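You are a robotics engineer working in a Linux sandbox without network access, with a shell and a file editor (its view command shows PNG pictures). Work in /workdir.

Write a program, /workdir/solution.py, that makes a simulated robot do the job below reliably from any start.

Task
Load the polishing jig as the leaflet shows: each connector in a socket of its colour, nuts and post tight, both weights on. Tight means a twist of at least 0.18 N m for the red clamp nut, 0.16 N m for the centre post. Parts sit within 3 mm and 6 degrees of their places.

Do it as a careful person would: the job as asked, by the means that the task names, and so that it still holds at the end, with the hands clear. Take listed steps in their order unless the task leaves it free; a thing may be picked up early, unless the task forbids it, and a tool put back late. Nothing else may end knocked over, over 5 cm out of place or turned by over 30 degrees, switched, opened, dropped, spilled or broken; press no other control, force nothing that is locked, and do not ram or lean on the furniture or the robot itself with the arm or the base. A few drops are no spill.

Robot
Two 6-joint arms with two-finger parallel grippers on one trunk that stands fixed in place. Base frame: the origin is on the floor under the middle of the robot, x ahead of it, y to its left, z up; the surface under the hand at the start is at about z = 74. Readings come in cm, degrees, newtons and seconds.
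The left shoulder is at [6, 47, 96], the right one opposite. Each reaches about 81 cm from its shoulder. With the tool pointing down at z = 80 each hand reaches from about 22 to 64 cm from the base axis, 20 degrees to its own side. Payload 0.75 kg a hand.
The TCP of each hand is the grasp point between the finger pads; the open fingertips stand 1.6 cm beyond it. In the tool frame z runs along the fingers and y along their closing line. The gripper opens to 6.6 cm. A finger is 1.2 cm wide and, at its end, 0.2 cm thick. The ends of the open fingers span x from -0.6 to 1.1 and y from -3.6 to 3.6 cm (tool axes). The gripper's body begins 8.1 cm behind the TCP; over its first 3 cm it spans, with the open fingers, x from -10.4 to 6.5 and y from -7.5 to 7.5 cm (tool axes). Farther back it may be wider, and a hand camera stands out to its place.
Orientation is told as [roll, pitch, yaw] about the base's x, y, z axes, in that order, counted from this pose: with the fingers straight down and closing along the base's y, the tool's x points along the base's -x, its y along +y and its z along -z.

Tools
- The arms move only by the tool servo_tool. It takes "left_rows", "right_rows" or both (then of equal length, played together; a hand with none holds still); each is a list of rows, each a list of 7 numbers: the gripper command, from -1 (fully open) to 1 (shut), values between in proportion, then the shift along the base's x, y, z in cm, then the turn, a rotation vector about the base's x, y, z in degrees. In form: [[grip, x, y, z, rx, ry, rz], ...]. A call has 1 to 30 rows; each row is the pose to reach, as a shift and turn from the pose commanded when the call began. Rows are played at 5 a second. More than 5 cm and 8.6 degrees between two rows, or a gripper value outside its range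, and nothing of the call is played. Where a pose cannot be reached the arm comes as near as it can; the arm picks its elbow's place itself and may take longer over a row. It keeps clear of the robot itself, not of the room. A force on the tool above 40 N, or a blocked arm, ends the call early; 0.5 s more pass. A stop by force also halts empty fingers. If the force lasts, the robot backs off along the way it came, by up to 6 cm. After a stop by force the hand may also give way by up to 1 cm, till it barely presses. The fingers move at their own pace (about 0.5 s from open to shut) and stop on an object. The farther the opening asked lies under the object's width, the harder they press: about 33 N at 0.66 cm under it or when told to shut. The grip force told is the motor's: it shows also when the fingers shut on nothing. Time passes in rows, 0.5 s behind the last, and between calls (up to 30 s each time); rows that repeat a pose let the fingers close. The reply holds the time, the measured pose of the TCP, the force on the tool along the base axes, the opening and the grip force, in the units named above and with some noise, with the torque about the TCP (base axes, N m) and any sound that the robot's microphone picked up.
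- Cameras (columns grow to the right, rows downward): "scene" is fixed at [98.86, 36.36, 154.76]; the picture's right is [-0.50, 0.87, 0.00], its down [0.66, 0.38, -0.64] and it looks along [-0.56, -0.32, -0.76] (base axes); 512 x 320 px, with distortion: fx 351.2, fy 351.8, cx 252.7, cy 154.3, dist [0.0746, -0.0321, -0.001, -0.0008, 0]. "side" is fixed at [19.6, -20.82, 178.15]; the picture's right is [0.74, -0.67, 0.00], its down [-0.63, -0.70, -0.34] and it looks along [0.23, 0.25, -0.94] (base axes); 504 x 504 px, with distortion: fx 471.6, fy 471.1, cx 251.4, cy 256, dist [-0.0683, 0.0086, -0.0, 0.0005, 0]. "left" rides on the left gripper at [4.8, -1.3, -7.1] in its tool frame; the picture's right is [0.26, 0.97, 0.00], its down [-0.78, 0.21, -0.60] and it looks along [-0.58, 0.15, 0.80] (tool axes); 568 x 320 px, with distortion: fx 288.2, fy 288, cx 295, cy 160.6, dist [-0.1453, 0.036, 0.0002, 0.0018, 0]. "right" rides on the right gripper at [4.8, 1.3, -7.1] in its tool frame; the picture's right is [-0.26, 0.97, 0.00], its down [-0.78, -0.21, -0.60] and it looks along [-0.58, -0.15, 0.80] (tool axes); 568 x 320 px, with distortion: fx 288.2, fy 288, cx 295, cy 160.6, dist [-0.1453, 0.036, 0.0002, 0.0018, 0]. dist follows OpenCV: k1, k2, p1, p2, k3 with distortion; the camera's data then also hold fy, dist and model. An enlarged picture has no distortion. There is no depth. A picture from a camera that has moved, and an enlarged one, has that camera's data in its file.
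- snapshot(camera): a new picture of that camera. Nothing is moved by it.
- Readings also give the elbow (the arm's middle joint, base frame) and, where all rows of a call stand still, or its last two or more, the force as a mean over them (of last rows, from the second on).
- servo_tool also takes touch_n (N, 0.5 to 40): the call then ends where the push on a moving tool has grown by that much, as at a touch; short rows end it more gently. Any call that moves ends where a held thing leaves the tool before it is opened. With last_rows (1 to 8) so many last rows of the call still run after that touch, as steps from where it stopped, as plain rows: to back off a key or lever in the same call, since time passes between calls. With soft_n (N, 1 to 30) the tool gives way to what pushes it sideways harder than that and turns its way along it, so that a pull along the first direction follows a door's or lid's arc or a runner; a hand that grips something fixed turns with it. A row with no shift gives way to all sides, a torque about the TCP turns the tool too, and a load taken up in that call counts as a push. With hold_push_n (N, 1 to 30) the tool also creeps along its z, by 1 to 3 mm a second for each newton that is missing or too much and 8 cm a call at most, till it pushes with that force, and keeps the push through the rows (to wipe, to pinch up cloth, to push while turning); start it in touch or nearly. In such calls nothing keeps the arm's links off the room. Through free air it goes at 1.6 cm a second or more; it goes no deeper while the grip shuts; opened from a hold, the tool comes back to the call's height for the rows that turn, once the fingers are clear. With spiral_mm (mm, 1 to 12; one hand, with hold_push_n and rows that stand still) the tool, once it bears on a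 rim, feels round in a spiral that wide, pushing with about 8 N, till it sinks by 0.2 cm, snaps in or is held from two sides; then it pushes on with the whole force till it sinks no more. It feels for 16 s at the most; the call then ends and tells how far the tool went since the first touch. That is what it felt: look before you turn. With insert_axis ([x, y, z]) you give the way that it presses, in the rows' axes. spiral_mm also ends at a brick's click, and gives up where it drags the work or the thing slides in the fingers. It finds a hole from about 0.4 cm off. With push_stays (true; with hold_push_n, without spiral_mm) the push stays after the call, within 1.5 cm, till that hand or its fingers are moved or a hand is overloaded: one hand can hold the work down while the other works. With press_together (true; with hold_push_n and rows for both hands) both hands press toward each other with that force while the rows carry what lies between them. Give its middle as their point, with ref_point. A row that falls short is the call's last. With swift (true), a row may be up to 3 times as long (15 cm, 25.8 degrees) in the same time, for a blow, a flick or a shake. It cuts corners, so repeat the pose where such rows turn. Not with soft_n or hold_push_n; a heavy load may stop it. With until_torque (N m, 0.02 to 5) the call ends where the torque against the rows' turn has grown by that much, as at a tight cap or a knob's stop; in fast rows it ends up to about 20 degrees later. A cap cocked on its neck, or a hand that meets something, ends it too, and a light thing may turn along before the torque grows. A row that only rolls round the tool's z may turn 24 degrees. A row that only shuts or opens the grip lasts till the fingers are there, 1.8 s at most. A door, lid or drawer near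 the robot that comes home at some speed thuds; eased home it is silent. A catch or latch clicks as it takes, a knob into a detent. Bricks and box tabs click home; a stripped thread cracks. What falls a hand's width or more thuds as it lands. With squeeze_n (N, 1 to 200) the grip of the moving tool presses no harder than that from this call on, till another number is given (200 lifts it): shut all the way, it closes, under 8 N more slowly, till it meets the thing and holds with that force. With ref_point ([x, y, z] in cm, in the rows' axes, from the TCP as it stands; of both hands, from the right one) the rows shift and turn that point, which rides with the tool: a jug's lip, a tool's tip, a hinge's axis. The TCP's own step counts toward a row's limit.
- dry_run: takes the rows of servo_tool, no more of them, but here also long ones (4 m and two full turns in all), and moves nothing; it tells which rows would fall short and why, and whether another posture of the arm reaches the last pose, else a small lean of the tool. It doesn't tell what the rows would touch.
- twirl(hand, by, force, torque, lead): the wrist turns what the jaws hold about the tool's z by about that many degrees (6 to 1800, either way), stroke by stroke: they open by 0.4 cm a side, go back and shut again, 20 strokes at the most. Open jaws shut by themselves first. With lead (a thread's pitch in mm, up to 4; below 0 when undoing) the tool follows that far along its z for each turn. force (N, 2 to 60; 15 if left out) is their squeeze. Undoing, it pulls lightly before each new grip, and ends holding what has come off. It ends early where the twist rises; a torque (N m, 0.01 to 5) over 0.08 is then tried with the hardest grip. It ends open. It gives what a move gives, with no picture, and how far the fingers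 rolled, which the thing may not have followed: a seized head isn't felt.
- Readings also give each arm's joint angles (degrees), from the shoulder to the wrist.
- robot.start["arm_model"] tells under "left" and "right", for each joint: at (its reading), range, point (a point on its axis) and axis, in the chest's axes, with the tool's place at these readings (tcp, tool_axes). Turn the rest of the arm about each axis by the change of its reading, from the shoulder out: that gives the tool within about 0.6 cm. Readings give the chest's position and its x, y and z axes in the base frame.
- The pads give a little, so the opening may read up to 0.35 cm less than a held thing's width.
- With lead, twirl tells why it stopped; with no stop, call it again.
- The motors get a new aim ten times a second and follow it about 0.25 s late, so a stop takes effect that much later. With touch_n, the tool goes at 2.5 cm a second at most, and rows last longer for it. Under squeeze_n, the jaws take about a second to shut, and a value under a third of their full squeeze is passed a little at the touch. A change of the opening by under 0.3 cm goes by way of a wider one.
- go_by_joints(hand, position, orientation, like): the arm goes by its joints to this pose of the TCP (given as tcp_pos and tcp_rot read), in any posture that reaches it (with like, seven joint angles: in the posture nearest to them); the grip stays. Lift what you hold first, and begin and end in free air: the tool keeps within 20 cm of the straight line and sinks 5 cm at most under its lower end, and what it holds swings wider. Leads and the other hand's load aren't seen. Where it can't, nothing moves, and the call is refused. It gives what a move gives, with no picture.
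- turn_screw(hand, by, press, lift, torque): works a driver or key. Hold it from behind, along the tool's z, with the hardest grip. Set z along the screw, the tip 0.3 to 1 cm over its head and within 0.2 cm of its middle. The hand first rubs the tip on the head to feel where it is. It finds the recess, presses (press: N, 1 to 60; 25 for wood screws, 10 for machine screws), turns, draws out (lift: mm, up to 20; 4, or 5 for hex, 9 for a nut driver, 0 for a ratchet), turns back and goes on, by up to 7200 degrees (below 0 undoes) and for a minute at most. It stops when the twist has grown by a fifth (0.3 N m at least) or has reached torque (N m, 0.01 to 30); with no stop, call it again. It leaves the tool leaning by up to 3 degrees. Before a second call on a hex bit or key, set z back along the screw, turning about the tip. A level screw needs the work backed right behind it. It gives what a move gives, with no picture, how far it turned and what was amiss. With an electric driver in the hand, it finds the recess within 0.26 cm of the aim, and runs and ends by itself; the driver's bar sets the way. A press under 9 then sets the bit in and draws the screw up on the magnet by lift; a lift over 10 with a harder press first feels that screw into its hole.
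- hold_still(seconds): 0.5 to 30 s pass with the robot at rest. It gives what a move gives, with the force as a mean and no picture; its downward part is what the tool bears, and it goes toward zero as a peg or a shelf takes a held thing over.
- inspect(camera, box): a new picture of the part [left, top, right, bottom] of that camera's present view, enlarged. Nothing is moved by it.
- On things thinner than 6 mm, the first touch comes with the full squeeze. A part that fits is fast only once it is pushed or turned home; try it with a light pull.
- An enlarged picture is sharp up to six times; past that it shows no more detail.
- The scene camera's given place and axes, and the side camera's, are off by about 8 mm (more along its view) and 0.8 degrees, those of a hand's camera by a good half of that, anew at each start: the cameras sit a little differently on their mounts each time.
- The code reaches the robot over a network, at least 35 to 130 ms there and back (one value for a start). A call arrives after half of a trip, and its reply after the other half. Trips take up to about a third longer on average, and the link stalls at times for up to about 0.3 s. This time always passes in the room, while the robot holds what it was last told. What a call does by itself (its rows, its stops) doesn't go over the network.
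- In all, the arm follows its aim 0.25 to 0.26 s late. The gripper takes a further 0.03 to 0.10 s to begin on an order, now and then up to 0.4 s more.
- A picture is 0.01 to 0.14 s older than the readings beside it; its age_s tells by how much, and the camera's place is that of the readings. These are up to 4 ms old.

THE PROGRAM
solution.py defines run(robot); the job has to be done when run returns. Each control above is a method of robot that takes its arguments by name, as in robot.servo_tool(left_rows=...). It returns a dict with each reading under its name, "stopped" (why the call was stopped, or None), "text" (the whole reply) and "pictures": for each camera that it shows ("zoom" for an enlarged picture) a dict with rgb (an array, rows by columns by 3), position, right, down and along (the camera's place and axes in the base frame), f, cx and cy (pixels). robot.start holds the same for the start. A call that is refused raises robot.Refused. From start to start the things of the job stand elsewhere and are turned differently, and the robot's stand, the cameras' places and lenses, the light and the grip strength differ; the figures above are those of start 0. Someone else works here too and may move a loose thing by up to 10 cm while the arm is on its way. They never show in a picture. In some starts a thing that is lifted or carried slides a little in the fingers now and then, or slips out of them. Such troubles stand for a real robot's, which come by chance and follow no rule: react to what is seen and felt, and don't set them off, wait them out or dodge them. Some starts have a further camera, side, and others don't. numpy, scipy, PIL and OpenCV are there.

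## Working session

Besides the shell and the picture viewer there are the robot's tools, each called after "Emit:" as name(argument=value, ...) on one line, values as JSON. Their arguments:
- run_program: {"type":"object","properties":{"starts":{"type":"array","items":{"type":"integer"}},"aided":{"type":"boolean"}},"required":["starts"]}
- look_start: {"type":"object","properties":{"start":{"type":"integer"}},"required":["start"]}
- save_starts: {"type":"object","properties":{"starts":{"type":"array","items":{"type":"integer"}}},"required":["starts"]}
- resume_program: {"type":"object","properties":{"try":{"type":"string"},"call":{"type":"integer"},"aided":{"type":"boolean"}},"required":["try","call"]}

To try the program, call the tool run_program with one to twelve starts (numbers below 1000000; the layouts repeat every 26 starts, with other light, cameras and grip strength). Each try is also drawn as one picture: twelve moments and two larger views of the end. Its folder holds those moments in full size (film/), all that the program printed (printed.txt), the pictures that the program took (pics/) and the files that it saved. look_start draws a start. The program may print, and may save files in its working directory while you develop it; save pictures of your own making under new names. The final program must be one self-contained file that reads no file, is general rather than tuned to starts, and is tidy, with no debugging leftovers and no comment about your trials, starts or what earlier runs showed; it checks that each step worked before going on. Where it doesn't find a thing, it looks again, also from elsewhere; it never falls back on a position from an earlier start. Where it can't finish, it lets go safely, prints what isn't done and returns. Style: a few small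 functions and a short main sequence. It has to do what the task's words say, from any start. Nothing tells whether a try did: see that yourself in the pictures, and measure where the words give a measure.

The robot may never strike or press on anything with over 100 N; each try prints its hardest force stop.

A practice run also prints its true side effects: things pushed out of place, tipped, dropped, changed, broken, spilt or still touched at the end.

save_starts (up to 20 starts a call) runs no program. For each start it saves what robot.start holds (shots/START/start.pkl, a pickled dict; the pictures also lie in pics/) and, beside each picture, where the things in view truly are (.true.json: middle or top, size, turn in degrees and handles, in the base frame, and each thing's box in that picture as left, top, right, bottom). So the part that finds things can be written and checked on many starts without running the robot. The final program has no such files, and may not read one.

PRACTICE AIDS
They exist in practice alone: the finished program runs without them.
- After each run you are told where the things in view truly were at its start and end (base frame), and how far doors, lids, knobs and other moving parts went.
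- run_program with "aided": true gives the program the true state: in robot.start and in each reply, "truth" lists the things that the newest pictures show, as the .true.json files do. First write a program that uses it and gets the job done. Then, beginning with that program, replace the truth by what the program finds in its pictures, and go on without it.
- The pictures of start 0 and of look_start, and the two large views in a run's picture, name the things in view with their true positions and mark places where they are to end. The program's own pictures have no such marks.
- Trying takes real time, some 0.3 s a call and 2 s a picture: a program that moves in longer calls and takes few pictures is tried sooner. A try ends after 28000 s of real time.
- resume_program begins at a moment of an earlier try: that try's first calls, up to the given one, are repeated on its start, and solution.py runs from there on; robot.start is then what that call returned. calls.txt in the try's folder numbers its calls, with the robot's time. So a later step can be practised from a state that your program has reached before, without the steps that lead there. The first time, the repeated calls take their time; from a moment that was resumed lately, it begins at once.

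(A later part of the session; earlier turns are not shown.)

```bash
cd /workdir && cat src/f_plan.py src/g_move.py
```

```text
# ---------------------------------------------------------------- choosing grasps

AZIMUTHS, SLANTS = np.arange(0, 360, 15), np.arange(-180, 180, 5)
BACK = pose((0, 0, -7))
DETOUR, GRAZE = 5, -0.15


class Grips:
    """The ways to hold a kind of part: from any azimuth about its axis, at any slant to it.

    Where the jaws meet a flat side askew, they turn the part square as they shut.
    """

    def __init__(self, height, depth, widths, alike, lying, skews=0):
        self.point, self.lying = UP * height, lying
        self.poses = spin(2, AZIMUTHS)[:, None] @ pose(self.point) @ spin(1, -SLANTS) @ DOWN @ pose(TIP * (-1, 0, 0))
        self.poses = self.poses @ pose(-UP * depth)
        self.widths, self.skews = np.resize(widths, len(AZIMUTHS)), np.resize(skews, len(AZIMUTHS))
        self.spans, self.square = self.widths + 0.05 * np.abs(self.skews), (AZIMUTHS - self.skews) % 360 // 15
        self.turns = np.arange(0, 360, alike)


GRIPS = {"bar": Grips(0.45, 1.2, [1.8, 1.8, 1.8, 1.8, 0, 0, 5.6, 0, 0, 1.8, 1.8, 1.8], 180, 90,
                      [0, 15, 30, 45, 0, 0, 0, 0, 0, -45, -30, -15]),
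         "nut": Grips(2.55, 0.8, 2.56, 15, 75), "post": Grips(7.3, 0.8, 2.96, 15, 85),
         "weight": Grips(0.7, 0.9, 4.78, 15, 90), **{colour: Grips(3.3, 1.15, 0.53, 180, 90) for colour in PLASTIC}}


def gape(width):
    """The opening with which the fingers go round a part."""
    return round(min(width + 1.3, OPEN), 2)


def clearance(shape, poses, things):
    """How far a shape stays from the things at each of these poses."""
    least, skin, back = np.full(len(poses), 9.0), carry(poses, shape.skin), inv(poses)
    low, high = skin.min(axis=(0, 1)) - 2, skin.max(axis=(0, 1)) + 2
    for thing in things:
        points = carry(thing.T, thing.shape.skin)
        if (points.min(axis=0) < high).all() and (points.max(axis=0) > low).all():
            least = np.minimum(least, thing.shape.clearance(carry(inv(thing.T), skin)).min(axis=1))
            points = points[((points > low) & (points < high)).all(axis=1)]
            least = np.minimum(least, shape.clearance(carry(back, points)).min(axis=1, initial=9))
    return least


def height_of(shape, poses):
    """How high a shape's lowest point lies above the table."""
    return (poses[..., 2, :3] @ shape.skin.T).min(axis=-1) + poses[..., 2, 3] - TABLE


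def tools_for(part, T):
    """The tool's pose for every grasp on a part at T, with the fingertips kept off what it rests on."""
    tools = T @ GRIPS[part.kind].poses
    tips = carry(tools, TIP + [(-0.51, 0, 0), (0.51, 0, 0)])[..., 2].min(axis=-1) - TABLE
    tools[..., 2, 3] += np.clip(height_of(part.shape, T) + 0.17 - tips, 0, 0.9)
    return tools


def elbow_room(hand, tools, span, others):
    """How free the fingers and the palm are at these tool poses and on the way there, in the fingers' measure."""
    free = np.full(len(tools), 9.0)
    for shape, back in ((jaws(gape(span)), 0), (hand.palm, 0), (jaws(round(span, 2)), 0), (jaws(gape(span)), 2),
                        (hand.palm, 6)):
        able = free > GRAZE
        if able.any():
            poses = tools[able] @ pose(-UP * back)
            least = clearance(shape, poses, others)
            if shape is hand.palm:
                least = np.minimum(least, height_of(shape, poses)) - 0.5
                least = np.minimum(least / 3, least)
            free[able] = np.where(height_of(shape, poses) > 0.05, np.minimum(free[able], least), GRAZE)
    return free


def grasp_costs(hand, part, T, others):
    """How awkward each grasp on a part at T is for a hand: infinite where it cannot be done."""
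    grips, tools = GRIPS[part.kind], tools_for(part, T)
    costs = np.full(tools.shape[:2], np.inf)
    for span in np.unique(grips.spans[grips.spans > 0]):
        able = (tools[..., 2, 2] < -0.2) & (np.abs(tools[..., 2, 1]) < 0.2) & (grips.spans == span)[:, None]
        able[able] = hand.true.room(tools[able]) > 1
        if able.any():
            some = tools[able]
            room = np.min([hand.true.room(poses) for poses in (some, raised(some, 4), some @ BACK)], axis=0)
            free, elbow = elbow_room(hand, some, span, others), hand.true.joints(some)[:, 2]
            cost = 3 * np.exp(-room / 7) + 2 * np.exp((30 - elbow) / 12) + 5 * np.exp(-free / 0.17) + 3 * some[:, 2, 2]
            costs[able] = np.where((room > 0.5) & (free > GRAZE), cost + 3 + (span > 5), np.inf)
    return costs + (np.abs(SLANTS - 50) > 45) + np.abs(grips.skews)[:, None] / 15


def placings(hands, part, T, others, turns):
    """The poses of a part at T, turned about its axis, with the costs [pose, hand, azimuth, slant] of holding it."""
    costs = np.array([grasp_costs(hand, part, T, others) for hand in hands], np.float32)
    return T @ spin(2, turns), np.array([np.roll(costs, -turn // 15, axis=1) for turn in turns])


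def free_spots(part, others, count):
    """Places on the table that both hands reach well, with more room about them for a taller part."""
    spots = np.array(list(product(np.arange(29, 52, 1.5), np.arange(-30, 30, 1.5), [TABLE])))
    taken = cKDTree(np.concatenate([carry(thing.T, thing.shape.skin)[:, :2] for thing in others if thing is not STAND]))
    room = np.minimum(taken.query(spots[:, :2])[0], max(7, part.shape.high[2]))
    room[np.any([t.shape.clearance(carry(inv(t.T), spots + 0.3 * UP)) < 0 for t in others], axis=0)] = 0
    chosen = []
    for k in np.argsort(0.4 * np.abs(spots[:, 1]) + 0.6 * np.abs(spots[:, 0] - 36) - 2.5 * room):
        if room[k] > 3 and len(chosen) < count and all(norm(spots[k] - other) > 7 for other in chosen):
            chosen.append(spots[k])
    return chosen


def resting(part, spot, heading, tilt):
    """The pose of a part that touches the table at that tilt, with its grip over the spot."""
    T = pose(spot) @ spin(2, heading) @ spin(1, tilt) @ pose(-GRIPS[part.kind].point)
    return raised(T, -height_of(part.shape, T))


def stopovers(hands, part, others):
    """Poses in which to set a part down on the table, the costs of doing so, and those of taking it up again."""
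    lying, tilt = GRIPS[part.kind].lying, tilt_of(part.T)
    ways = [(spot, 0, 0, 0) for spot in free_spots(part, others, 5)]
    if tilt > 45 and part.kind not in ("bar", "weight"):
        ways += [(spot, heading, lying + 28 * (tilt > 120), lying)
                 for spot, *_ in ways[:3] for heading in range(0, 360, 30)]
    found = []
    for spot, heading, let_go, rest in ways:
        poses, put = placings(hands, part, resting(part, spot, heading, let_go), others, AZIMUTHS)
        take = put if rest == let_go else placings(hands, part, resting(part, spot, heading, rest), others, AZIMUTHS)[1]
        found.append((poses, put[:, :, GRIPS[part.kind].square], take))
    return [np.concatenate(column) for column in zip(*found)]


def plan(hands, part, seat, things, stops=(0, 3)):
    """The cost of a part's way to its seat with so few to so many stopovers, and its next leg: hand, grasp and end."""
    grips, others = GRIPS[part.kind], [thing for thing in things if thing is not part]
    picks = placings(hands, part, part.T, others, np.zeros(1, int))[1][0]
    ends, last = placings(hands, part, seat.T, others, grips.turns)
    costs = last = np.max([np.roll(last, k, axis=2) for k in range(4 if seat.threaded else 1)], axis=0)[:, :, grips.square]
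    if stops[1]:
        poses, put, take = stopovers(hands, part, others)
        ends = np.r_[ends, poses]
        for _ in range(stops[1]):
            onward = (take + costs.min(axis=0)).min(axis=(1, 2, 3), keepdims=True)
            costs = np.r_[last, put + onward + DETOUR]
    total = picks + costs
    total[:len(last) * stops[0]] = np.inf
    end, hand, azimuth, slant = np.unravel_index(total.argmin(), total.shape)
    return total.min(), hands[hand], (azimuth, slant), ends[end]


def hardship(hands, part, things):
    """The cost of the best grasp on a part, up to a limit."""
    others = [thing for thing in things if thing is not part]
    return min(20, *(grasp_costs(hand, part, part.T, others).min() for hand in hands))


def in_the_way(hands, part, seats, things):
    """Whether a part will be hard to reach when its turn comes, or makes another part or a seat so."""
    turn = max(k for k, seat in enumerate(seats) if seat.kind == part.kind)
    others = [thing for thing in things if thing is not part]
    near = [thing for thing in others + seats[:turn] if thing.kind in GRIPS
            and norm(gap(thing.T, part.T)[:2]) < 5 + 1.3 * part.shape.high[2]]
    return hardship(hands, part, others + seats[:turn]) > max(hardship(hands, part, others) + 2, 5) or any(
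        hardship(hands, thing, things) > hardship(hands, thing, others) + 3 for thing in near)


def nearest_stopover(hand, things):
    """A pose in which a hand can leave its load on the table."""
    part, others = hand.held, [thing for thing in things if thing is not hand.held]
    part.T = hand.tool @ hand.hold
    poses, put, _ = stopovers([hand], part, others)
    misfit = norm(gap(GRIPS[part.kind].poses.reshape(-1, 4, 4), inv(hand.hold)))
    return poses[put.reshape(len(poses), -1)[:, misfit.argmin()].argmin()]


# ---------------------------------------------------------------- moving

FINE = np.array([0.05, 0.05, 0.15, 1.2, 1.2, 1.5])
ROUTES = sorted(product((0, 2, 4, 7, 10, 14, 19), (0, 12, 25, 40)), key=lambda route: route[0] + 0.3 * route[1])


def eased(count):
    s = np.linspace(0, 1, count + 1)[1:]
    return s * s * (3 - 2 * s)


def ramp(start, end, pace):
    return start + np.outer(eased(int(np.abs(end - start).max() / pace) + 2), end - start)


def leeway(hand, joints, things):
    """How far the hand and its load stay from everything along a path of joint angles."""
    tools = hand.true.tool(joints)
    others = [thing for thing in things if thing is not hand.held]
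    bodies = [(piece.shape, tools @ inv(hand.tool) @ piece.T) for piece in hand.body()]
    return min(np.minimum(clearance(shape, poses, others), height_of(shape, poses)).min() - 0.5 * (shape is hand.palm)
               for shape, poses in bodies)


def travel(hand, goal, things):
    """Go through free air to a tool pose, lifted and drawn in as far as the things on the way ask."""
    start, end, found = hand.joints, hand.true.joints(goal), []
    if np.abs(end - start).max() < 1:
        return
    need = min(1.5, leeway(hand, np.array([start, end]), things) + 0.5)
    for lift, draw in ROUTES:
        up, back = np.array([0, -lift, 0, 0, 0, 0]), np.array([0, -0.6, 1, 0, 0, 0]) * draw
        stops = [start, start + up, start + up + back, end + up + back, end + up, end]
        legs = [ramp(a, b, 4) for a, b in zip(stops, stops[1:]) if np.abs(b - a).max() > 0]
        found.append((leeway(hand, np.concatenate(legs[1:-1] if lift else legs), things), legs))
        if found[-1][0] >= need:
            break
    free, legs = max(found, key=lambda route: route[0])
    if free < 0:
        raise Trouble("the way is blocked")
    hand.follow(np.concatenate(legs))


def glide(hand, goal, pace=1.0):
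    """Go straight to a tool pose, so many cm a row."""
    start = hand.tool
    step = gap(goal, start)
    path = np.array([nudge(start, s * step) for s in eased(int(max(norm(step[:3]) / pace, norm(step[3:]) / 4)) + 2)])
    hand.follow(hand.true.joints(path))


def settle(hand, goal, point, slack=FINE):
    """Trim till a point that rides with the tool is where the goal puts it."""
    for _ in range(6):
        if norm(gap(hand.tool @ point, goal @ point) / slack) < 1.6 or not hand.trim(goal, point, slack):
            break


def set_jaws(hand, opening):
    hand.grip = float(np.clip(1 - 2 * opening / OPEN, -1, 1))
    hand.play([hand.aim] * 2)


def parking(hand):
    return pose((34, -46 * hand.side, 102)) @ DOWN


def park(hands, things):
    for hand in hands:
        if norm(gap(hand.tool, parking(hand))[:3]) > 3:
            travel(hand, parking(hand), things)


def outlook(hand, target, things, turn, slant, far, roll=0, floor=TABLE):
    """A free pose in reach from which the camera sees a target, so many degrees round from the shoulder's side."""
    outward = unit((target - hand.true.foot[:3, 3]) * (1, 1, 0))
    T = spin(2, heading_of(outward) + turn) @ spin(1, -slant) @ DOWN @ spin(2, roll)
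    T[:3, 3] = target - carry(T @ hand.mount, (0, -0.2 * far, far))
    T[2, 3] = max(T[2, 3], floor)
    for _ in range(25):
        if hand.true.room(T) < 3:
            T = pose(-outward) @ T
        elif leeway(hand, hand.true.joints(T[None]), things) < 2:
            T = raised(T, 1)
        else:
            return T
    return None
```

```bash
cd /workdir && cat src/h_survey.py
```

```text
# ---------------------------------------------------------------- finding things on the table

LOOKOUTS = [(25, 20, 30), (40, 10, -30), (30, 45, 75), (45, 25, -15), (25, 55, 75), (40, 30, -30), (25, 5, -15)]
TURNS = (0, 22, -22)

# What gives a thing away: its kind, a patch's tint, length and width, the height on the thing's axis where
# the patch's middle lies, and the ways it may rest (heading from the patch's long side, tilt, roll).
FLAT = [(0, 0, 0)]
SIGNS = [("jig", "white", (9.5, 16), (8, 15), 0, FLAT),
         ("rack", "white", (11, 15), (7.5, 11), 0.6, FLAT),
         ("nut rest", "white", (15, 18.5), (4, 7), 0.6, FLAT),
         ("post rest", "white", (4.3, 6.3), (4, 6), 0.6, FLAT),
         ("weight", "gold", (3.9, 6), (3.3, 5.5), 1.2, FLAT),
         ("nut", "red", (1.9, 5.5), (1.3, 3.6), 2, [*FLAT, (0, 180, 0), *product(range(0, 360, 60), [75], [0])]),
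         ("bar", "black", (4.5, 7.5), (0.8, 3.4), 0.4, [*FLAT, (90, 90, 90)]),
         ("post", "white", (2, 4.2), (1.7, 3.6), 7.7, FLAT),
         ("post", "odd", (7, 14), (0.8, 4), 5.8, [(0, 85, 0), (180, 85, 0)]),
         ("post", "odd", (5, 25), (1.2, 5), 0, FLAT),
         *[(colour, colour, (0.7, 3.8), (0.5, 1.8), 1.3, [*product((0, 45, 90, 135), [0], [0]),
                                                          *product((0, 180), [90], (0, 90))]) for colour in PLASTIC]]


def tints(rgb):
    """Masks of a picture's colours, with the green mat as the measure of brightness and cast."""
    rgb = cv2.GaussianBlur(rgb, (0, 0), 0.7)
    hue, saturation, value = cv2.split(cv2.cvtColor(rgb, cv2.COLOR_RGB2HSV))
    green = (np.abs(hue - 150) < 17) & (saturation > 0.35) & (value > 0.15)
    mat = np.median(rgb[green], axis=0) if green.mean() > 0.02 else GREEN
    hue, saturation, value = cv2.split(cv2.cvtColor((rgb / mat * GREEN / GREEN[1]).astype(np.float32), cv2.COLOR_RGB2HSV))
    vivid, yellow = (saturation > 0.42) & (value > 0.3), (np.abs(hue - 48) < 22) & (value > 0.55)
    return {"red": vivid & (np.abs(hue - 180) > 160), "blue": vivid & (np.abs(hue - 232) < 22),
            "teal": vivid & (np.abs(hue - 186) < 17), "black": (value < 0.55) & (saturation * value < 0.17),
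            "gold": yellow & (saturation > 0.25), "beige": yellow & (saturation > 0.14),
            "white": (saturation < 0.25) & (value > 0.85), "odd": ~green | (np.abs(value - 1) > 0.25)}


def disc(radius):
    return cv2.getStructuringElement(cv2.MORPH_ELLIPSE, (2 * radius + 1,) * 2)


def grown(mask, radius):
    return cv2.dilate(mask.astype(np.uint8), disc(radius)) > 0


class Overview:
    """A wide picture in which the known things are set apart from the new."""

    def __init__(self, eye, things, points=None):
        self.eye, self.view = eye, eye.view(points)
        self.tints = tints(self.view.rgb)
        self.grid = np.dstack(np.meshgrid(*map(np.arange, self.view.size)))
        self.hidden = grown(self.expect(eye.body()[:1])[1], 6)
        self.hidden[[0, -1]] = self.hidden[:, [0, -1]] = True
        self.explain(things)

    def expect(self, things):
        """The picture that these things would give, and where they would be in it."""
        coarse = self.grid[::2, ::2]
        _, colour, which = render(self.view, things, coarse.reshape(-1, 2) + 0.5)
        layers = np.c_[colour, which >= 0].astype(np.float32).reshape(*coarse.shape[:2], 4)
        layers = cv2.resize(layers, self.view.size.tolist(), interpolation=cv2.INTER_NEAREST)
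        return layers[..., :3], layers[..., 3] > 0

    def explain(self, things):
        """Keep, of each tint, what the known things do not account for."""
        colour, _ = self.expect(things)
        anything = np.isnan(colour[..., 0]) | self.expect([t for t in things if t.kind in ("leaflet", "stand")])[1]
        known = tints(np.nan_to_num(colour))
        self.new = {tint: mask & ~grown(known[tint] | anything, 4) for tint, mask in self.tints.items()}

    def patches(self, tint, level, smooth):
        """Whole patches of a tint as they would lie at a level: outline, pose of the middle, length and width."""
        filled = np.zeros(self.hidden.shape, np.uint8)
        outlines = lambda mask: cv2.findContours(mask, cv2.RETR_EXTERNAL, cv2.CHAIN_APPROX_NONE)[0]
        cv2.drawContours(filled, outlines((self.new[tint] & ~self.hidden).astype(np.uint8)), -1, 1, -1)
        rim = grown(self.hidden, 1)
        for outline in outlines(cv2.morphologyEx(filled, cv2.MORPH_OPEN, disc(smooth))):
            pixels = outline[:, 0]
            (x, y), (a, b), angle = cv2.minAreaRect(self.view.on_level(pixels, level)[:, :2].astype(np.float32))
            if 21 < x < 82 and abs(y) < 58 and rim[pixels[:, 1], pixels[:, 0]].mean() < 0.12:
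                yield outline, pose((x, y, level)) @ spin(2, angle + 90 * (b > a)), max(a, b), min(a, b)

    def leaflets(self):
        """Poses of the leaflet, from the lower edge of a large white patch and either end of it."""
        table = self.view.on_level(self.grid, TABLE)
        sheet = self.new["white"] & ~self.hidden & (table[..., 0] < 85) & (np.abs(table[..., 1]) < 45)
        for outline in cv2.findContours(sheet.astype(np.uint8), cv2.RETR_EXTERNAL, cv2.CHAIN_APPROX_NONE)[0]:
            points = table[outline[:, 0, 1], outline[:, 0, 0], :2].astype(np.float32)
            if cv2.contourArea(points) > 170:
                corners = cv2.approxPolyDP(cv2.convexHull(points), 0.7, True)[:, 0]
                sides = [(a, b) for a, b in zip(corners, np.roll(corners, -1, axis=0)) if a[1] - b[1] > 10]
                if sides:
                    a, b = min(sides, key=lambda side: abs(side[0][0] - side[1][0]) / (side[0][1] - side[1][1]))
                    turn = spin(2, heading_of(a - b) - 90)
                    yield [pose((*end, TABLE)) @ turn @ pose((0, y, 0)) for end, y in ((a, -21), (b, 21))]

    def guesses(self, kind):
        """For each patch that might be a thing of that kind, the poses it could have."""
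        if kind == "leaflet":
            yield from self.leaflets()
        for _, tint, lengths, widths, height, rests in (sign for sign in SIGNS if sign[0] == kind):
            marks = [spin(2, a) @ spin(1, b) @ spin(2, c) @ pose(-UP * height) for a, b, c in rests]
            levels = [-height_of(SHAPES[kind], mark) for mark in marks]
            for outline, T, length, width in self.patches(tint, levels[0], 4 if tint == "white" else 1):
                if lengths[0] < length < lengths[1] and widths[0] < width < widths[1]:
                    if kind == "jig":
                        T = self.toward_blue(outline, T)
                    elif height == 0:
                        T = T @ pose((np.sign(carry(inv(T), self.view.T[:3, 3])[0]) * (length / 2 - 1), 0, 0))
                    if T is not None:
                        yield [self.slid(T, level - levels[0]) @ mark for mark, level in zip(marks, levels)]

    def toward_blue(self, outline, T):
        """The pose of the jig's plate with this outline, turned to its blue sockets."""
        inside = cv2.fillConvexPoly(np.zeros(self.hidden.shape, np.uint8), cv2.convexHull(outline), 1)
        blue = self.view.on_level(self.grid[self.tints["blue"] & grown(inside, 4)], PLATE_TOP + 0.8)
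        if len(blue) < 20 or self.tints["black"][grown(inside, 6) & (inside == 0)].mean() < 0.4:
            return None
        (x, y), _ = cv2.minEnclosingCircle(self.view.on_level(outline[:, 0], PLATE_TOP)[:, :2].astype(np.float32))
        return pose((x, y, PLATE_TOP)) @ spin(2, heading_of((blue.min(axis=0) + blue.max(axis=0)) / 2 - (x, y, 0)))

    def slid(self, T, height):
        """T moved along the line of sight till it is so much higher."""
        ray = self.view.T[:3, 3] - T[:3, 3]
        return pose(ray * height / ray[2]) @ T

    def rested(self, shape, T, things):
        """T moved along the line of sight till the shape rests on the table or on what lies there."""
        T = self.slid(T, -height_of(shape, T))
        poses = np.array([self.slid(T, height) for height in np.arange(0, 3.5, 0.1)])
        points = carry(poses, shape.skin)
        free = np.all([thing.shape.clearance(carry(inv(thing.T), points)).min(axis=1) > -0.09
                       for thing in things if thing.kind in ("jig", "rack", "nut rest", "post rest")] + [poses[:, 3, 3]], axis=0)
        return poses[free.argmax()]

    def identify(self, kind, guesses, things):
        """The fit of a thing of that kind to a close picture, if one of the guesses leads to a good one."""
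        eye, shape, loose = self.eye, SHAPES[kind], kind in GRIPS
        guesses = [self.rested(shape, T, things) if loose else T for T in guesses]
        view = eye.view(np.concatenate([carry(T, shape.edges[:, :3]) for T in guesses]), 1.2)
        unsure = eye.unsure(guesses[0]).diagonal()
        ray = gap(self.slid(guesses[0], 1), guesses[0])
        doubt = spread(0.35, 0.35, 0.02, 0, 0, 5) + np.outer(ray, ray) * (unsure[2] + 0.04) + np.diag(unsure * (0, 0, 0, 1, 1, 0))
        others = eye.body()[:1] + things
        fits = [find([view], shape, T, doubt, others, loose=spread(0.2, 0.2, 0, 12, 12, 15) if loose else None) for T in guesses]
        fit = max(fits, key=lambda fit: fit.score * fit.count ** 0.25)
        if fit.score < (0.68 if loose else 0.55) or fit.count < 60:
            return None
        if loose:
            fit.T = self.rested(shape, fit.T, things)
        return fit


def connectors_in(rack, hand, things):
    """The connectors that stand in a rack, each known by the colour that shows where its body should be."""
    view = hand.view(carry(rack.T, rack.shape.skin), 3)
    masks, found = tints(view.rgb), []
    dummies = [Thing(SHAPES["blue"], rack.T @ holder) for holder in HOLDERS]
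    pixels = np.dstack(np.meshgrid(*(np.arange(0, n, 2) for n in view.size))).reshape(-1, 2)
    _, colour, which = render(view, [*dummies, rack, *hand.body()[:1]], pixels)
    for k, dummy in enumerate(dummies):
        x, y = pixels[(which == k) & ~np.isnan(colour[:, 0])].T
        shares = {name: masks["gold" if name == "beige" else name][y, x].sum() for name in PLASTIC}
        name = max(shares, key=shares.get)
        if shares[name] > 0.2 * len(x):
            found.append(Thing(SHAPES[name], dummy.T, name, rack))
    return found


def lookouts(hand, things, turn):
    """Take a hand from one high place to the next, turned so far from its usual heading, and give the overviews."""
    set_jaws(hand, OPEN)
    for x, y, heading in LOOKOUTS:
        travel(hand, pose((x, -y * hand.side, 106)) @ spin(2, (heading + turn) * hand.side) @ DOWN, things)
        yield Overview(hand, things)


def overviews(hands, things):
    """Wide pictures by both hands and by the onlooker, in rounds that differ."""
    for turn in TURNS:
        for hand in hands:
            yield from lookouts(hand, things, turn)
            park([hand], things)
        for x, y in product((38, 62), (-34, 0, 34)):
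            yield Overview(hands[0].onlooker, things, rectangle(34, 44, TABLE) + (x, y, 0))


def survey(hands, things, wanted):
    """Look over the table till it holds the wanted number of things of each kind."""
    missing = lambda: [kind for kind in wanted if sum(thing.kind == kind for thing in things) < wanted[kind]]
    for overview in overviews(hands, things) if missing() else ():
        for kind in wanted:
            sought = lambda: kind in missing() and (overview.eye in hands or kind in GRIPS)
            for guesses in list(overview.guesses(kind)) if sought() else ():
                fit = overview.identify(kind, guesses, things) if sought() else None
                if fit and all(norm(gap(fit.T, other.T)[:3]) > 1.5 for other in things if other.kind == kind):
                    things.append(Thing(SHAPES[kind], fit.T, kind))
                    if kind == "rack":
                        things += connectors_in(things[-1], overview.eye, things)
                    overview.explain(things)
        if not missing():
            break
    park(hands, things)


# ---------------------------------------------------------------- teaching the arms their errors

HIGH_LOOKS = [(0, 15, 30, 0), (-45, 15, 30, 0), (0, 15, 28, -35), (0, 15, 28, 35), (45, 20, 30, 0)]
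LOW_LOOKS = [(0, 25, 19, 0), (-50, 25, 19, 0), (-25, 15, 18, -30), (25, 15, 18, 30), (55, 25, 19, 0), (20, 45, 19, 0)]


def study(hand, jig, things, looks, floor):
    """Look at the jig from several sides, learning from each look."""
    for turn, slant, far, roll in looks:
        goal = outlook(hand, jig.T[:3, 3], things, turn * hand.side, slant, far, roll, floor)
        if goal is not None:
            travel(hand, goal, things)
            fit = hand.sight(jig, hand.unsure(jig.T), things, spread(0.5, 0.5, 0.5, 1, 1, 1))
            if fit.score > 0.75 and fit.count > 200:
                hand.learn(fit, jig)
    travel(hand, parking(hand), things)


def first_sight(hand):
    """Find the camera's mount, and then the jig as the untaught arm sees it."""
    mounted = False
    for turn in TURNS:
        for overview in lookouts(hand, [STAND], turn):
            if not mounted and hand.find_mount():
                mounted, overview = True, Overview(hand, [STAND])
            for guesses in overview.guesses("jig") if mounted else ():
                fit = overview.identify("jig", guesses, [])
                if fit and fit.score > 0.8:
                    return fit
    raise Trouble("the jig was not found")


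def find_jig(hands):
    """Find the jig and teach both arms on it, so that they agree on where things are."""
    jig = None
    for hand in hands:
        fit = first_sight(hand)
        jig = jig or Thing(SHAPES["jig"], pose((*fit.T[:2, 3], PLATE_TOP)) @ spin(2, heading_of(fit.T[:, 0])), "jig")
        hand.learn(fit, jig)
        study(hand, jig, [STAND, jig], HIGH_LOOKS, TABLE + 17)
        if len(hand.lessons) < 4:
            raise Trouble("the jig was not seen well")
        if hand is hands[0]:
            x, y, _, _, _, turn = hand.true.errors[14:]
            jig.T = hand.told.foot @ spin(2, -turn) @ pose((-x, -y, 0)) @ inv(hand.told.foot) @ jig.T
            hand.refit(jig)
    return jig
```

```bash
cd /workdir && cat src/i_skills.py src/j_main.py
```

```text
# ---------------------------------------------------------------- taking and leaving parts

PLAY = spread(0.12, 0.12, 0.08, 0.2, 0.2, 0.6)
SLID = spread(0.3, 0.3, 0.03, 0.5, 0.5, 3)
KNOCKED = spread(0.5, 0.5, 0.2, 8, 8, 10)


def locate(hand, part, things):
    """Correct a loose part's pose from a new picture, first that of the rack if it stands in one."""
    rack = part.base
    if rack and not hand.spot(rack, hand.unsure(rack.T) + SLID, things):
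        raise Trouble("the rack is not where it was")
    doubt = spread(0.08, 0.08, 0.03, 0.5, 0.5, 2) if rack else hand.unsure(part.T) + SLID
    if not hand.spot(part, doubt, things, None if rack else KNOCKED):
        raise Trouble("the part is not where it was")


def pick(hand, part, grip, things):
    """Take a part with that grasp. Tells False if it lies so differently that another grasp may be needed."""
    grips, planned = GRIPS[part.kind], part.T
    grasp = lambda: tools_for(part, part.T)[grip]
    hand.width = grips.widths[grip[0]]
    set_jaws(hand, gape(grips.spans[grip[0]]))
    travel(hand, grasp() @ BACK, things)
    locate(hand, part, things)
    if norm(gap(part.T, planned) / (0.8, 0.8, 0.8, 8, 8, 8)) > 1:
        return False
    glide(hand, grasp() @ pose((0, 0, -2.5)))
    if not hand.spot(part, spread(0.05, 0.05, 0.02, 0.3, 0.3, 1), things):
        raise Trouble("the part is not where it was")
    glide(hand, grasp(), 0.6)
    settle(hand, grasp(), pose(TIP))
    set_jaws(hand, 0)
    part.T = part.T @ spin(2, grips.skews[grip[0]])
    hand.take(part)
    glide(hand, raised(hand.tool, 3), 0.6)
    hand.feel(things)
    return True


def let_go(hand):
    """Open the fingers round the load."""
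    hand.held.T, hand.held = hand.tool @ hand.hold, None
    set_jaws(hand, gape(hand.width))


def set_down(hand, end, things):
    """Leave the load on the table at that pose."""
    part, goal = hand.held, lambda height: raised(end @ inv(hand.hold), height)
    travel(hand, goal(3), things)
    hand.feel(things)
    glide(hand, goal(0.5), 0.6)
    settle(hand, goal(0.4), hand.hold)
    hand.tap(1.2)
    let_go(hand)
    glide(hand, hand.tool @ BACK)
    if not hand.spot(part, SLID, things, KNOCKED):
        raise Trouble("it did not stay where it was put")
    part.cleared = True


# ---------------------------------------------------------------- fitting parts to the jig

PECKS = [np.zeros(3)] * 3 + [carry(spin(2, 137.5 * k), (0.055 * np.sqrt(k), 0, 0)) for k in range(1, 15)]


class Seat(Thing):
    """Where a part belongs, how far above that it first meets the jig, and whether it is screwed down."""

    def __init__(self, name, kind, jig, local, entry):
        super().__init__(SHAPES[kind], jig.T @ local, kind, jig)
        self.name, self.entry, self.threaded, self.part = name, entry, kind in ("nut", "post"), None


def seats_of(jig):
    """All seats, in the leaflet's order."""
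    stations = STATIONS.items()
    return [*(Seat(f"a {c} connector", c, jig, at @ socket, 1.1) for c, at in stations for socket in SOCKETS),
            *(Seat(f"the bar on the {c} connectors", "bar", jig, raised(at, 2.46), 2.14) for c, at in stations),
            *(Seat(f"the nut at the {c} connectors", "nut", jig, raised(at, 3.26), 0.6) for c, at in stations),
            Seat("the centre post", "post", jig, np.eye(4), 0.6),
            Seat("the lower weight", "weight", jig, pose(UP * 7.68), 3.92),
            Seat("the upper weight", "weight", jig, pose(UP * 9.08), 2.52)]


def sight_jig(hand, jig, things, doubt=None):
    """Correct the jig's pose to where this hand sees it. Tells whether enough of it was in view."""
    fit = hand.sight(jig, PLAY + hand.unsure(jig.T) if doubt is None else doubt, things)
    if fit.score > 0.7 and fit.count > 120:
        jig.T = fit.T
    return fit.score > 0.7 and fit.count > 120


def approach(hand, goal, jig, things):
    """Come to a tool pose over the jig by way of one, further back, from which the jig is seen."""
    behind = -unit((goal() @ hand.mount)[:3, 2] * (1, 1, 0))
    marks = carry(jig.T, jig.shape.edges[::10, :3])
    for far in range(3, 24, 2):
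        T = pose(behind * far + UP * 1.5) @ goal()
        if hand.true.room(T) > 2 and hand.camera.shows(marks, T @ hand.mount) > 0.8 \
                and leeway(hand, hand.true.joints(T[None]), things) > 0.8:
            travel(hand, T, things)
            sight_jig(hand, jig, things)
            break
    travel(hand, goal(), things)
    sight_jig(hand, jig, things, PLAY / 3)


def peck(hand, goal):
    """Hover with the load just over where the goal puts it, and come down lightly."""
    drift = hand.drift()
    over = pose(drift * 0.2 / drift[2]) @ goal
    glide(hand, raised(over, 0.1), 0.6)
    settle(hand, over, hand.hold)
    hand.tap(0.65)


def sink(hand, goal):
    """Press the load down toward a goal till it stays. Tells how far above the goal that is."""
    above = lambda: gap(hand.tool @ hand.hold, goal @ hand.hold)[2]
    stalls = 0
    while stalls < 2:
        height = above()
        hand.trim(raised(goal, max(height - 0.35 - 0.25 * stalls, -0.3 - 0.2 * stalls)), hand.hold, FINE, pressing=True)
        stalls = stalls + 1 if height - above() < 0.1 else 0
    return above()


def miss_of(hand, seat, things):
    """How far beside and how high above its seat the load is seen."""
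    hand.feel(things, seat.base)
    miss = gap(hand.tool @ hand.hold, seat.T)
    return norm(miss[:2]), miss[2]


def slides_home(hand, seat, things):
    """Press a load home if it has entered. Tells whether it is home."""
    return miss_of(hand, seat, things)[1] < seat.entry - 0.15 and sink(hand, seat.T @ inv(hand.hold)) < 0.3


def catches(hand, seat, things):
    """Turn a load onto its thread if it stands on the stud. Tells whether it stays there; if not, it is turned free."""
    on_stud = lambda: np.all(np.less(miss_of(hand, seat, things), (0.2, seat.entry + 0.1)))
    turned = 45 * on_stud()
    if turned:
        orbit(hand, hand.held, raised(hand.tool, -0.08), -turned, 4)
        if on_stud():
            return True
    orbit(hand, hand.held, hand.tool, turned + 15, 4)
    return False


def insert(hand, seat, things):
    """Peck round the seat till the load goes on, and leave it there."""
    jig, part = seat.base, hand.held
    goal = lambda height=seat.entry + 0.9: raised(seat.T @ inv(hand.hold), height)
    approach(hand, goal, jig, things)
    for aside in PECKS:
        hand.feel(things, jig)
        if hand.true.room(goal()) < 0.5:
            break
        peck(hand, pose(aside) @ goal(seat.entry))
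        if (catches if seat.threaded else slides_home)(hand, seat, things):
            let_go(hand)
            part.rest_on(jig)
            seat.part = part
            return glide(hand, hand.tool @ BACK)
        glide(hand, raised(hand.tool, 0.7), 0.6)
    raise Trouble("it would not go on")


def gauge(hand, seat, things):
    """How high a seat's part stands over it; None if the part is not seen upright there."""
    part = seat.part
    sight_jig(hand, seat.base, things, PLAY)
    part.T = raised(seat.T, gap(part.T, seat.T)[2])
    views = hand.onlooker.views(seat.base, carry(part.T, part.shape.edges[:, :3]), hand.body() + things)
    fit = hand.sight(part, spread(0.04, 0.04, 0.3, 1.5, 1.5, 2), things, views=views)
    if fit.score < 0.55 or fit.count < 30 or tilt_of(inv(seat.T) @ fit.T) > 5:
        return None
    part.T = raised(seat.T, gap(fit.T, seat.T)[2])
    return gap(fit.T, seat.T)[2]


def stands(hand, seat, things, highest):
    """Whether a seat's part is seen on it, at most so high, with looks from elsewhere if the first leaves doubt."""
    seen = False
    for turn in (None, -40, 40, 0):
        if turn is not None:
            goal = outlook(hand, seat.T[:3, 3], things, turn, 20, 20)
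            if goal is None:
                continue
            travel(hand, goal, things)
        height = gauge(hand, seat, things)
        seen = seen or height is not None
        if height is not None and -0.25 < height < highest:
            return True
    if not (seen and seat.threaded):
        seat.part = None
    return False


# ---------------------------------------------------------------- screwing

LOADED, TIGHT = 0.24, 0.34


def widest_arc(hands, seat, things):
    """Hand and slant for the longest clockwise stroke on a seat's part, and the azimuths where it starts and ends."""
    others, arcs = [thing for thing in things if thing is not seat.part], []
    for hand in hands:
        costs = grasp_costs(hand, seat.part, pose(seat.T[:3, 3]), others)
        costs[np.abs(hand.true.joints(pose(seat.T[:3, 3]) @ GRIPS[seat.kind].poses)[..., 5]) > 140] = np.inf
        worst = np.maximum.accumulate([np.roll(costs, k, axis=0) for k in range(10)])
        worth = np.where(worst < 7, 15 * np.arange(10)[:, None, None] - 4 * worst, -np.inf)
        steps, azimuth, slant = np.unravel_index(worth.argmax(), worth.shape)
        arcs.append((worth.max(), hand, slant, AZIMUTHS[azimuth], AZIMUTHS[azimuth] - 15 * steps))
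    worth, *arc = max(arcs, key=lambda arc: arc[0])
    if worth < 0:
        raise Trouble("no room to turn it")
    return arc


def orbit(hand, part, start, angle, pace=6):
    """Turn the tool from a pose about the upright through a part. Tells the twist that it then reads."""
    centre = pose(part.T[:3, 3])
    turns = spin(2, np.linspace(0, angle, int(abs(angle) / pace) + 2)[1:])
    hand.follow(hand.true.joints(centre @ turns @ inv(centre) @ start))
    return hand.reply[hand.name + "_torque"][2]


def stroke(hand, part, grasp, first, last, step):
    """Grip a part and turn it clockwise in steps, till it is tight or the arc ends. Tells the twists on the way."""
    settle(hand, grasp(first), pose(TIP), FINE * 2)
    set_jaws(hand, 0)
    if not hand.holds():
        raise Trouble("the fingers missed it")
    twists, azimuth = [0.0], first
    while azimuth > last and twists[-1] < TIGHT:
        twists.append(orbit(hand, part, grasp(azimuth), -step))
        azimuth -= step
    set_jaws(hand, gape(hand.width))
    part.T = raised(part.T, (azimuth - first) / 3600)
    orbit(hand, part, grasp(azimuth), first - azimuth, 7)
    return twists


def screw(hand, seat, slant, first, last, things):
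    """Turn a seat's part down its thread, in small steps near the end, till two strokes running find it tight."""
    part, tight = seat.part, 0
    grasp = lambda azimuth: pose(part.T[:3, 3]) @ spin(2, azimuth) @ GRIPS[part.kind].poses[0, slant]
    hand.width = GRIPS[part.kind].widths[0]
    set_jaws(hand, gape(hand.width))
    approach(hand, lambda: grasp(first) @ BACK, seat.base, things)
    glide(hand, grasp(first), 0.8)
    for turned in range(0, 3300, first - last):
        if turned % 450 < first - last:
            height = gauge(hand, seat, things)
            if height is not None and height > max(seat.entry + 0.15 - turned / 3600, 0.25):
                raise Trouble("it does not go down its thread")
        near = tight or gap(part.T, seat.T)[2] < 0.09
        twists = stroke(hand, part, grasp, first, last, 15 if near else first - last)
        tight = tight + 1 if max(twists) > TIGHT or min(twists[1:]) > LOADED else 0
        if tight == 2:
            return glide(hand, hand.tool @ BACK)
    raise Trouble("it did not get tight")


def fasten(hands, hand, seat, things):
    """Screw a seat's part down if it is threaded, and make sure that it sits there."""
    if seat.threaded:
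        if not stands(hand, seat, things, seat.entry + 0.2):
            raise Trouble("it is not on its thread")
        hand, *arc = widest_arc(hands, seat, things)
        park([other for other in hands if other is not hand], things)
        screw(hand, seat, *arc, things)
    if not stands(hand, seat, things, 0.22):
        raise Trouble("it does not sit right")
    seat.part.T = seat.T


# ---------------------------------------------------------------- the job

WANTED = {"leaflet": 1, "rack": 1, "nut rest": 1, "post rest": 1, "weight": 2, "nut": 3, "bar": 3, "post": 1,
          **dict.fromkeys(PLASTIC, 2)}


def clearing_leg(hands, seats, things):
    """A leg that takes a part out of the way, if one has to be: the hand, grasp, end and part."""
    loose = [part for part in things if part.kind in GRIPS and not part.base and not part.cleared]
    for part in sorted(loose, key=lambda part: -part.shape.high[2]):
        if in_the_way(hands, part, seats, things):
            cost, *leg = plan(hands, part, next(seat for seat in seats if seat.kind == part.kind), things, (1, 3))
            if np.isfinite(cost):
                return *leg, part
        part.cleared = True
    return None


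def next_leg(hands, seat, things):
    """The next leg of the part that is easiest to bring to a seat: the hand, grasp, end and part."""
    parts = [part for part in things if part.kind == seat.kind and part.base is not seat.base]
    if not parts:
        raise Trouble("no such part was found")
    legs = [(*plan(hands, part, seat, things, (0, 0)), part) for part in parts]
    if min(leg[0] for leg in legs) > DETOUR + 3:
        legs = [(*plan(hands, part, seat, things), part) for part in parts]
    cost, *leg = min(legs, key=lambda leg: leg[0])
    if not np.isfinite(cost):
        raise Trouble("no way to reach it")
    return leg


def clear_off(hands, things):
    """Put down what the hands hold, and take them out of the way."""
    for hand in hands:
        with suppress(Trouble):
            if hand.held and hand.holds():
                glide(hand, raised(hand.tool, 6))
                hand.swing(hand.joints)
                set_down(hand, nearest_stopover(hand, things), things)
        hand.held = None
        with suppress(Trouble):
            if hand.tool[2, 3] < TABLE + 20:
                set_jaws(hand, gape(hand.width))
                glide(hand, hand.tool @ BACK)
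        with suppress(Trouble):
            park([hand], things)
        with suppress(Trouble):
            hand.swing(hand.told.joints(parking(hand)))


def recover(hands, part, things):
    """Clear off, forget where a part was, along with its rack if it stood in one, and look for it anew."""
    clear_off(hands, things)
    wanted = {kind: count if kind in GRIPS else sum(thing.kind == kind for thing in things)
              for kind, count in WANTED.items()}
    if part:
        gone = part.base if part.base and part.base.kind == "rack" else part
        things[:] = [thing for thing in things if gone not in (thing, thing.base)]
    with suppress(Trouble):
        survey(hands, things, wanted)


def fill(hands, seats, things):
    """Bring a part to the first of the open seats and fasten it, by as many legs and tries as it takes."""
    hand, seat = hands[0], seats[0]
    for _ in range(12):
        part = seat.part
        try:
            if not part:
                hand, grip, end, part = clearing_leg(hands, seats, things) or next_leg(hands, seat, things)
                park([other for other in hands if other is not hand], things)
                if not pick(hand, part, grip, things):
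                    continue
                if norm(gap(end, seat.T)[:3]) > 0.1:
                    set_down(hand, end, things)
                    continue
                seat.T = end
                insert(hand, seat, things)
            return fasten(hands, hand, seat, things)
        except Trouble as trouble:
            print(f"Trouble with {seat.name}: {trouble}.")
            recover(hands, None if seat.part else part, things)
    raise Trouble("it did not work in several tries")


def get_ready(hands, things):
    """Find the jig and all other things, and teach the arms. Tells the jig."""
    for hand in hands:
        hand.swing(hand.told.joints(parking(hand)))
    jig = find_jig(hands)
    things.append(jig)
    hands[0].onlooker.views(jig, jig.T[None, :3, 3], things)
    for wanted in ({"leaflet": 1}, {"rack": 1}, WANTED):
        survey(hands, things, wanted)
    for hand in hands:
        study(hand, jig, things, LOW_LOOKS, TABLE)
    return jig


def run(robot):
    onlooker = Onlooker(robot)
    hands, things, seats = [Hand(robot, name, onlooker) for name in ("left", "right")], [STAND], []
    try:
        seats = seats_of(get_ready(hands, things))
        while seats:
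            fill(hands, seats, things)
            seats.pop(0)
        print("The jig is loaded.")
    except Trouble as trouble:
        print(f"Stopped: {trouble}. Not done: {', '.join(seat.name for seat in seats) or 'the whole job'}.")
    clear_off(hands, things)
```

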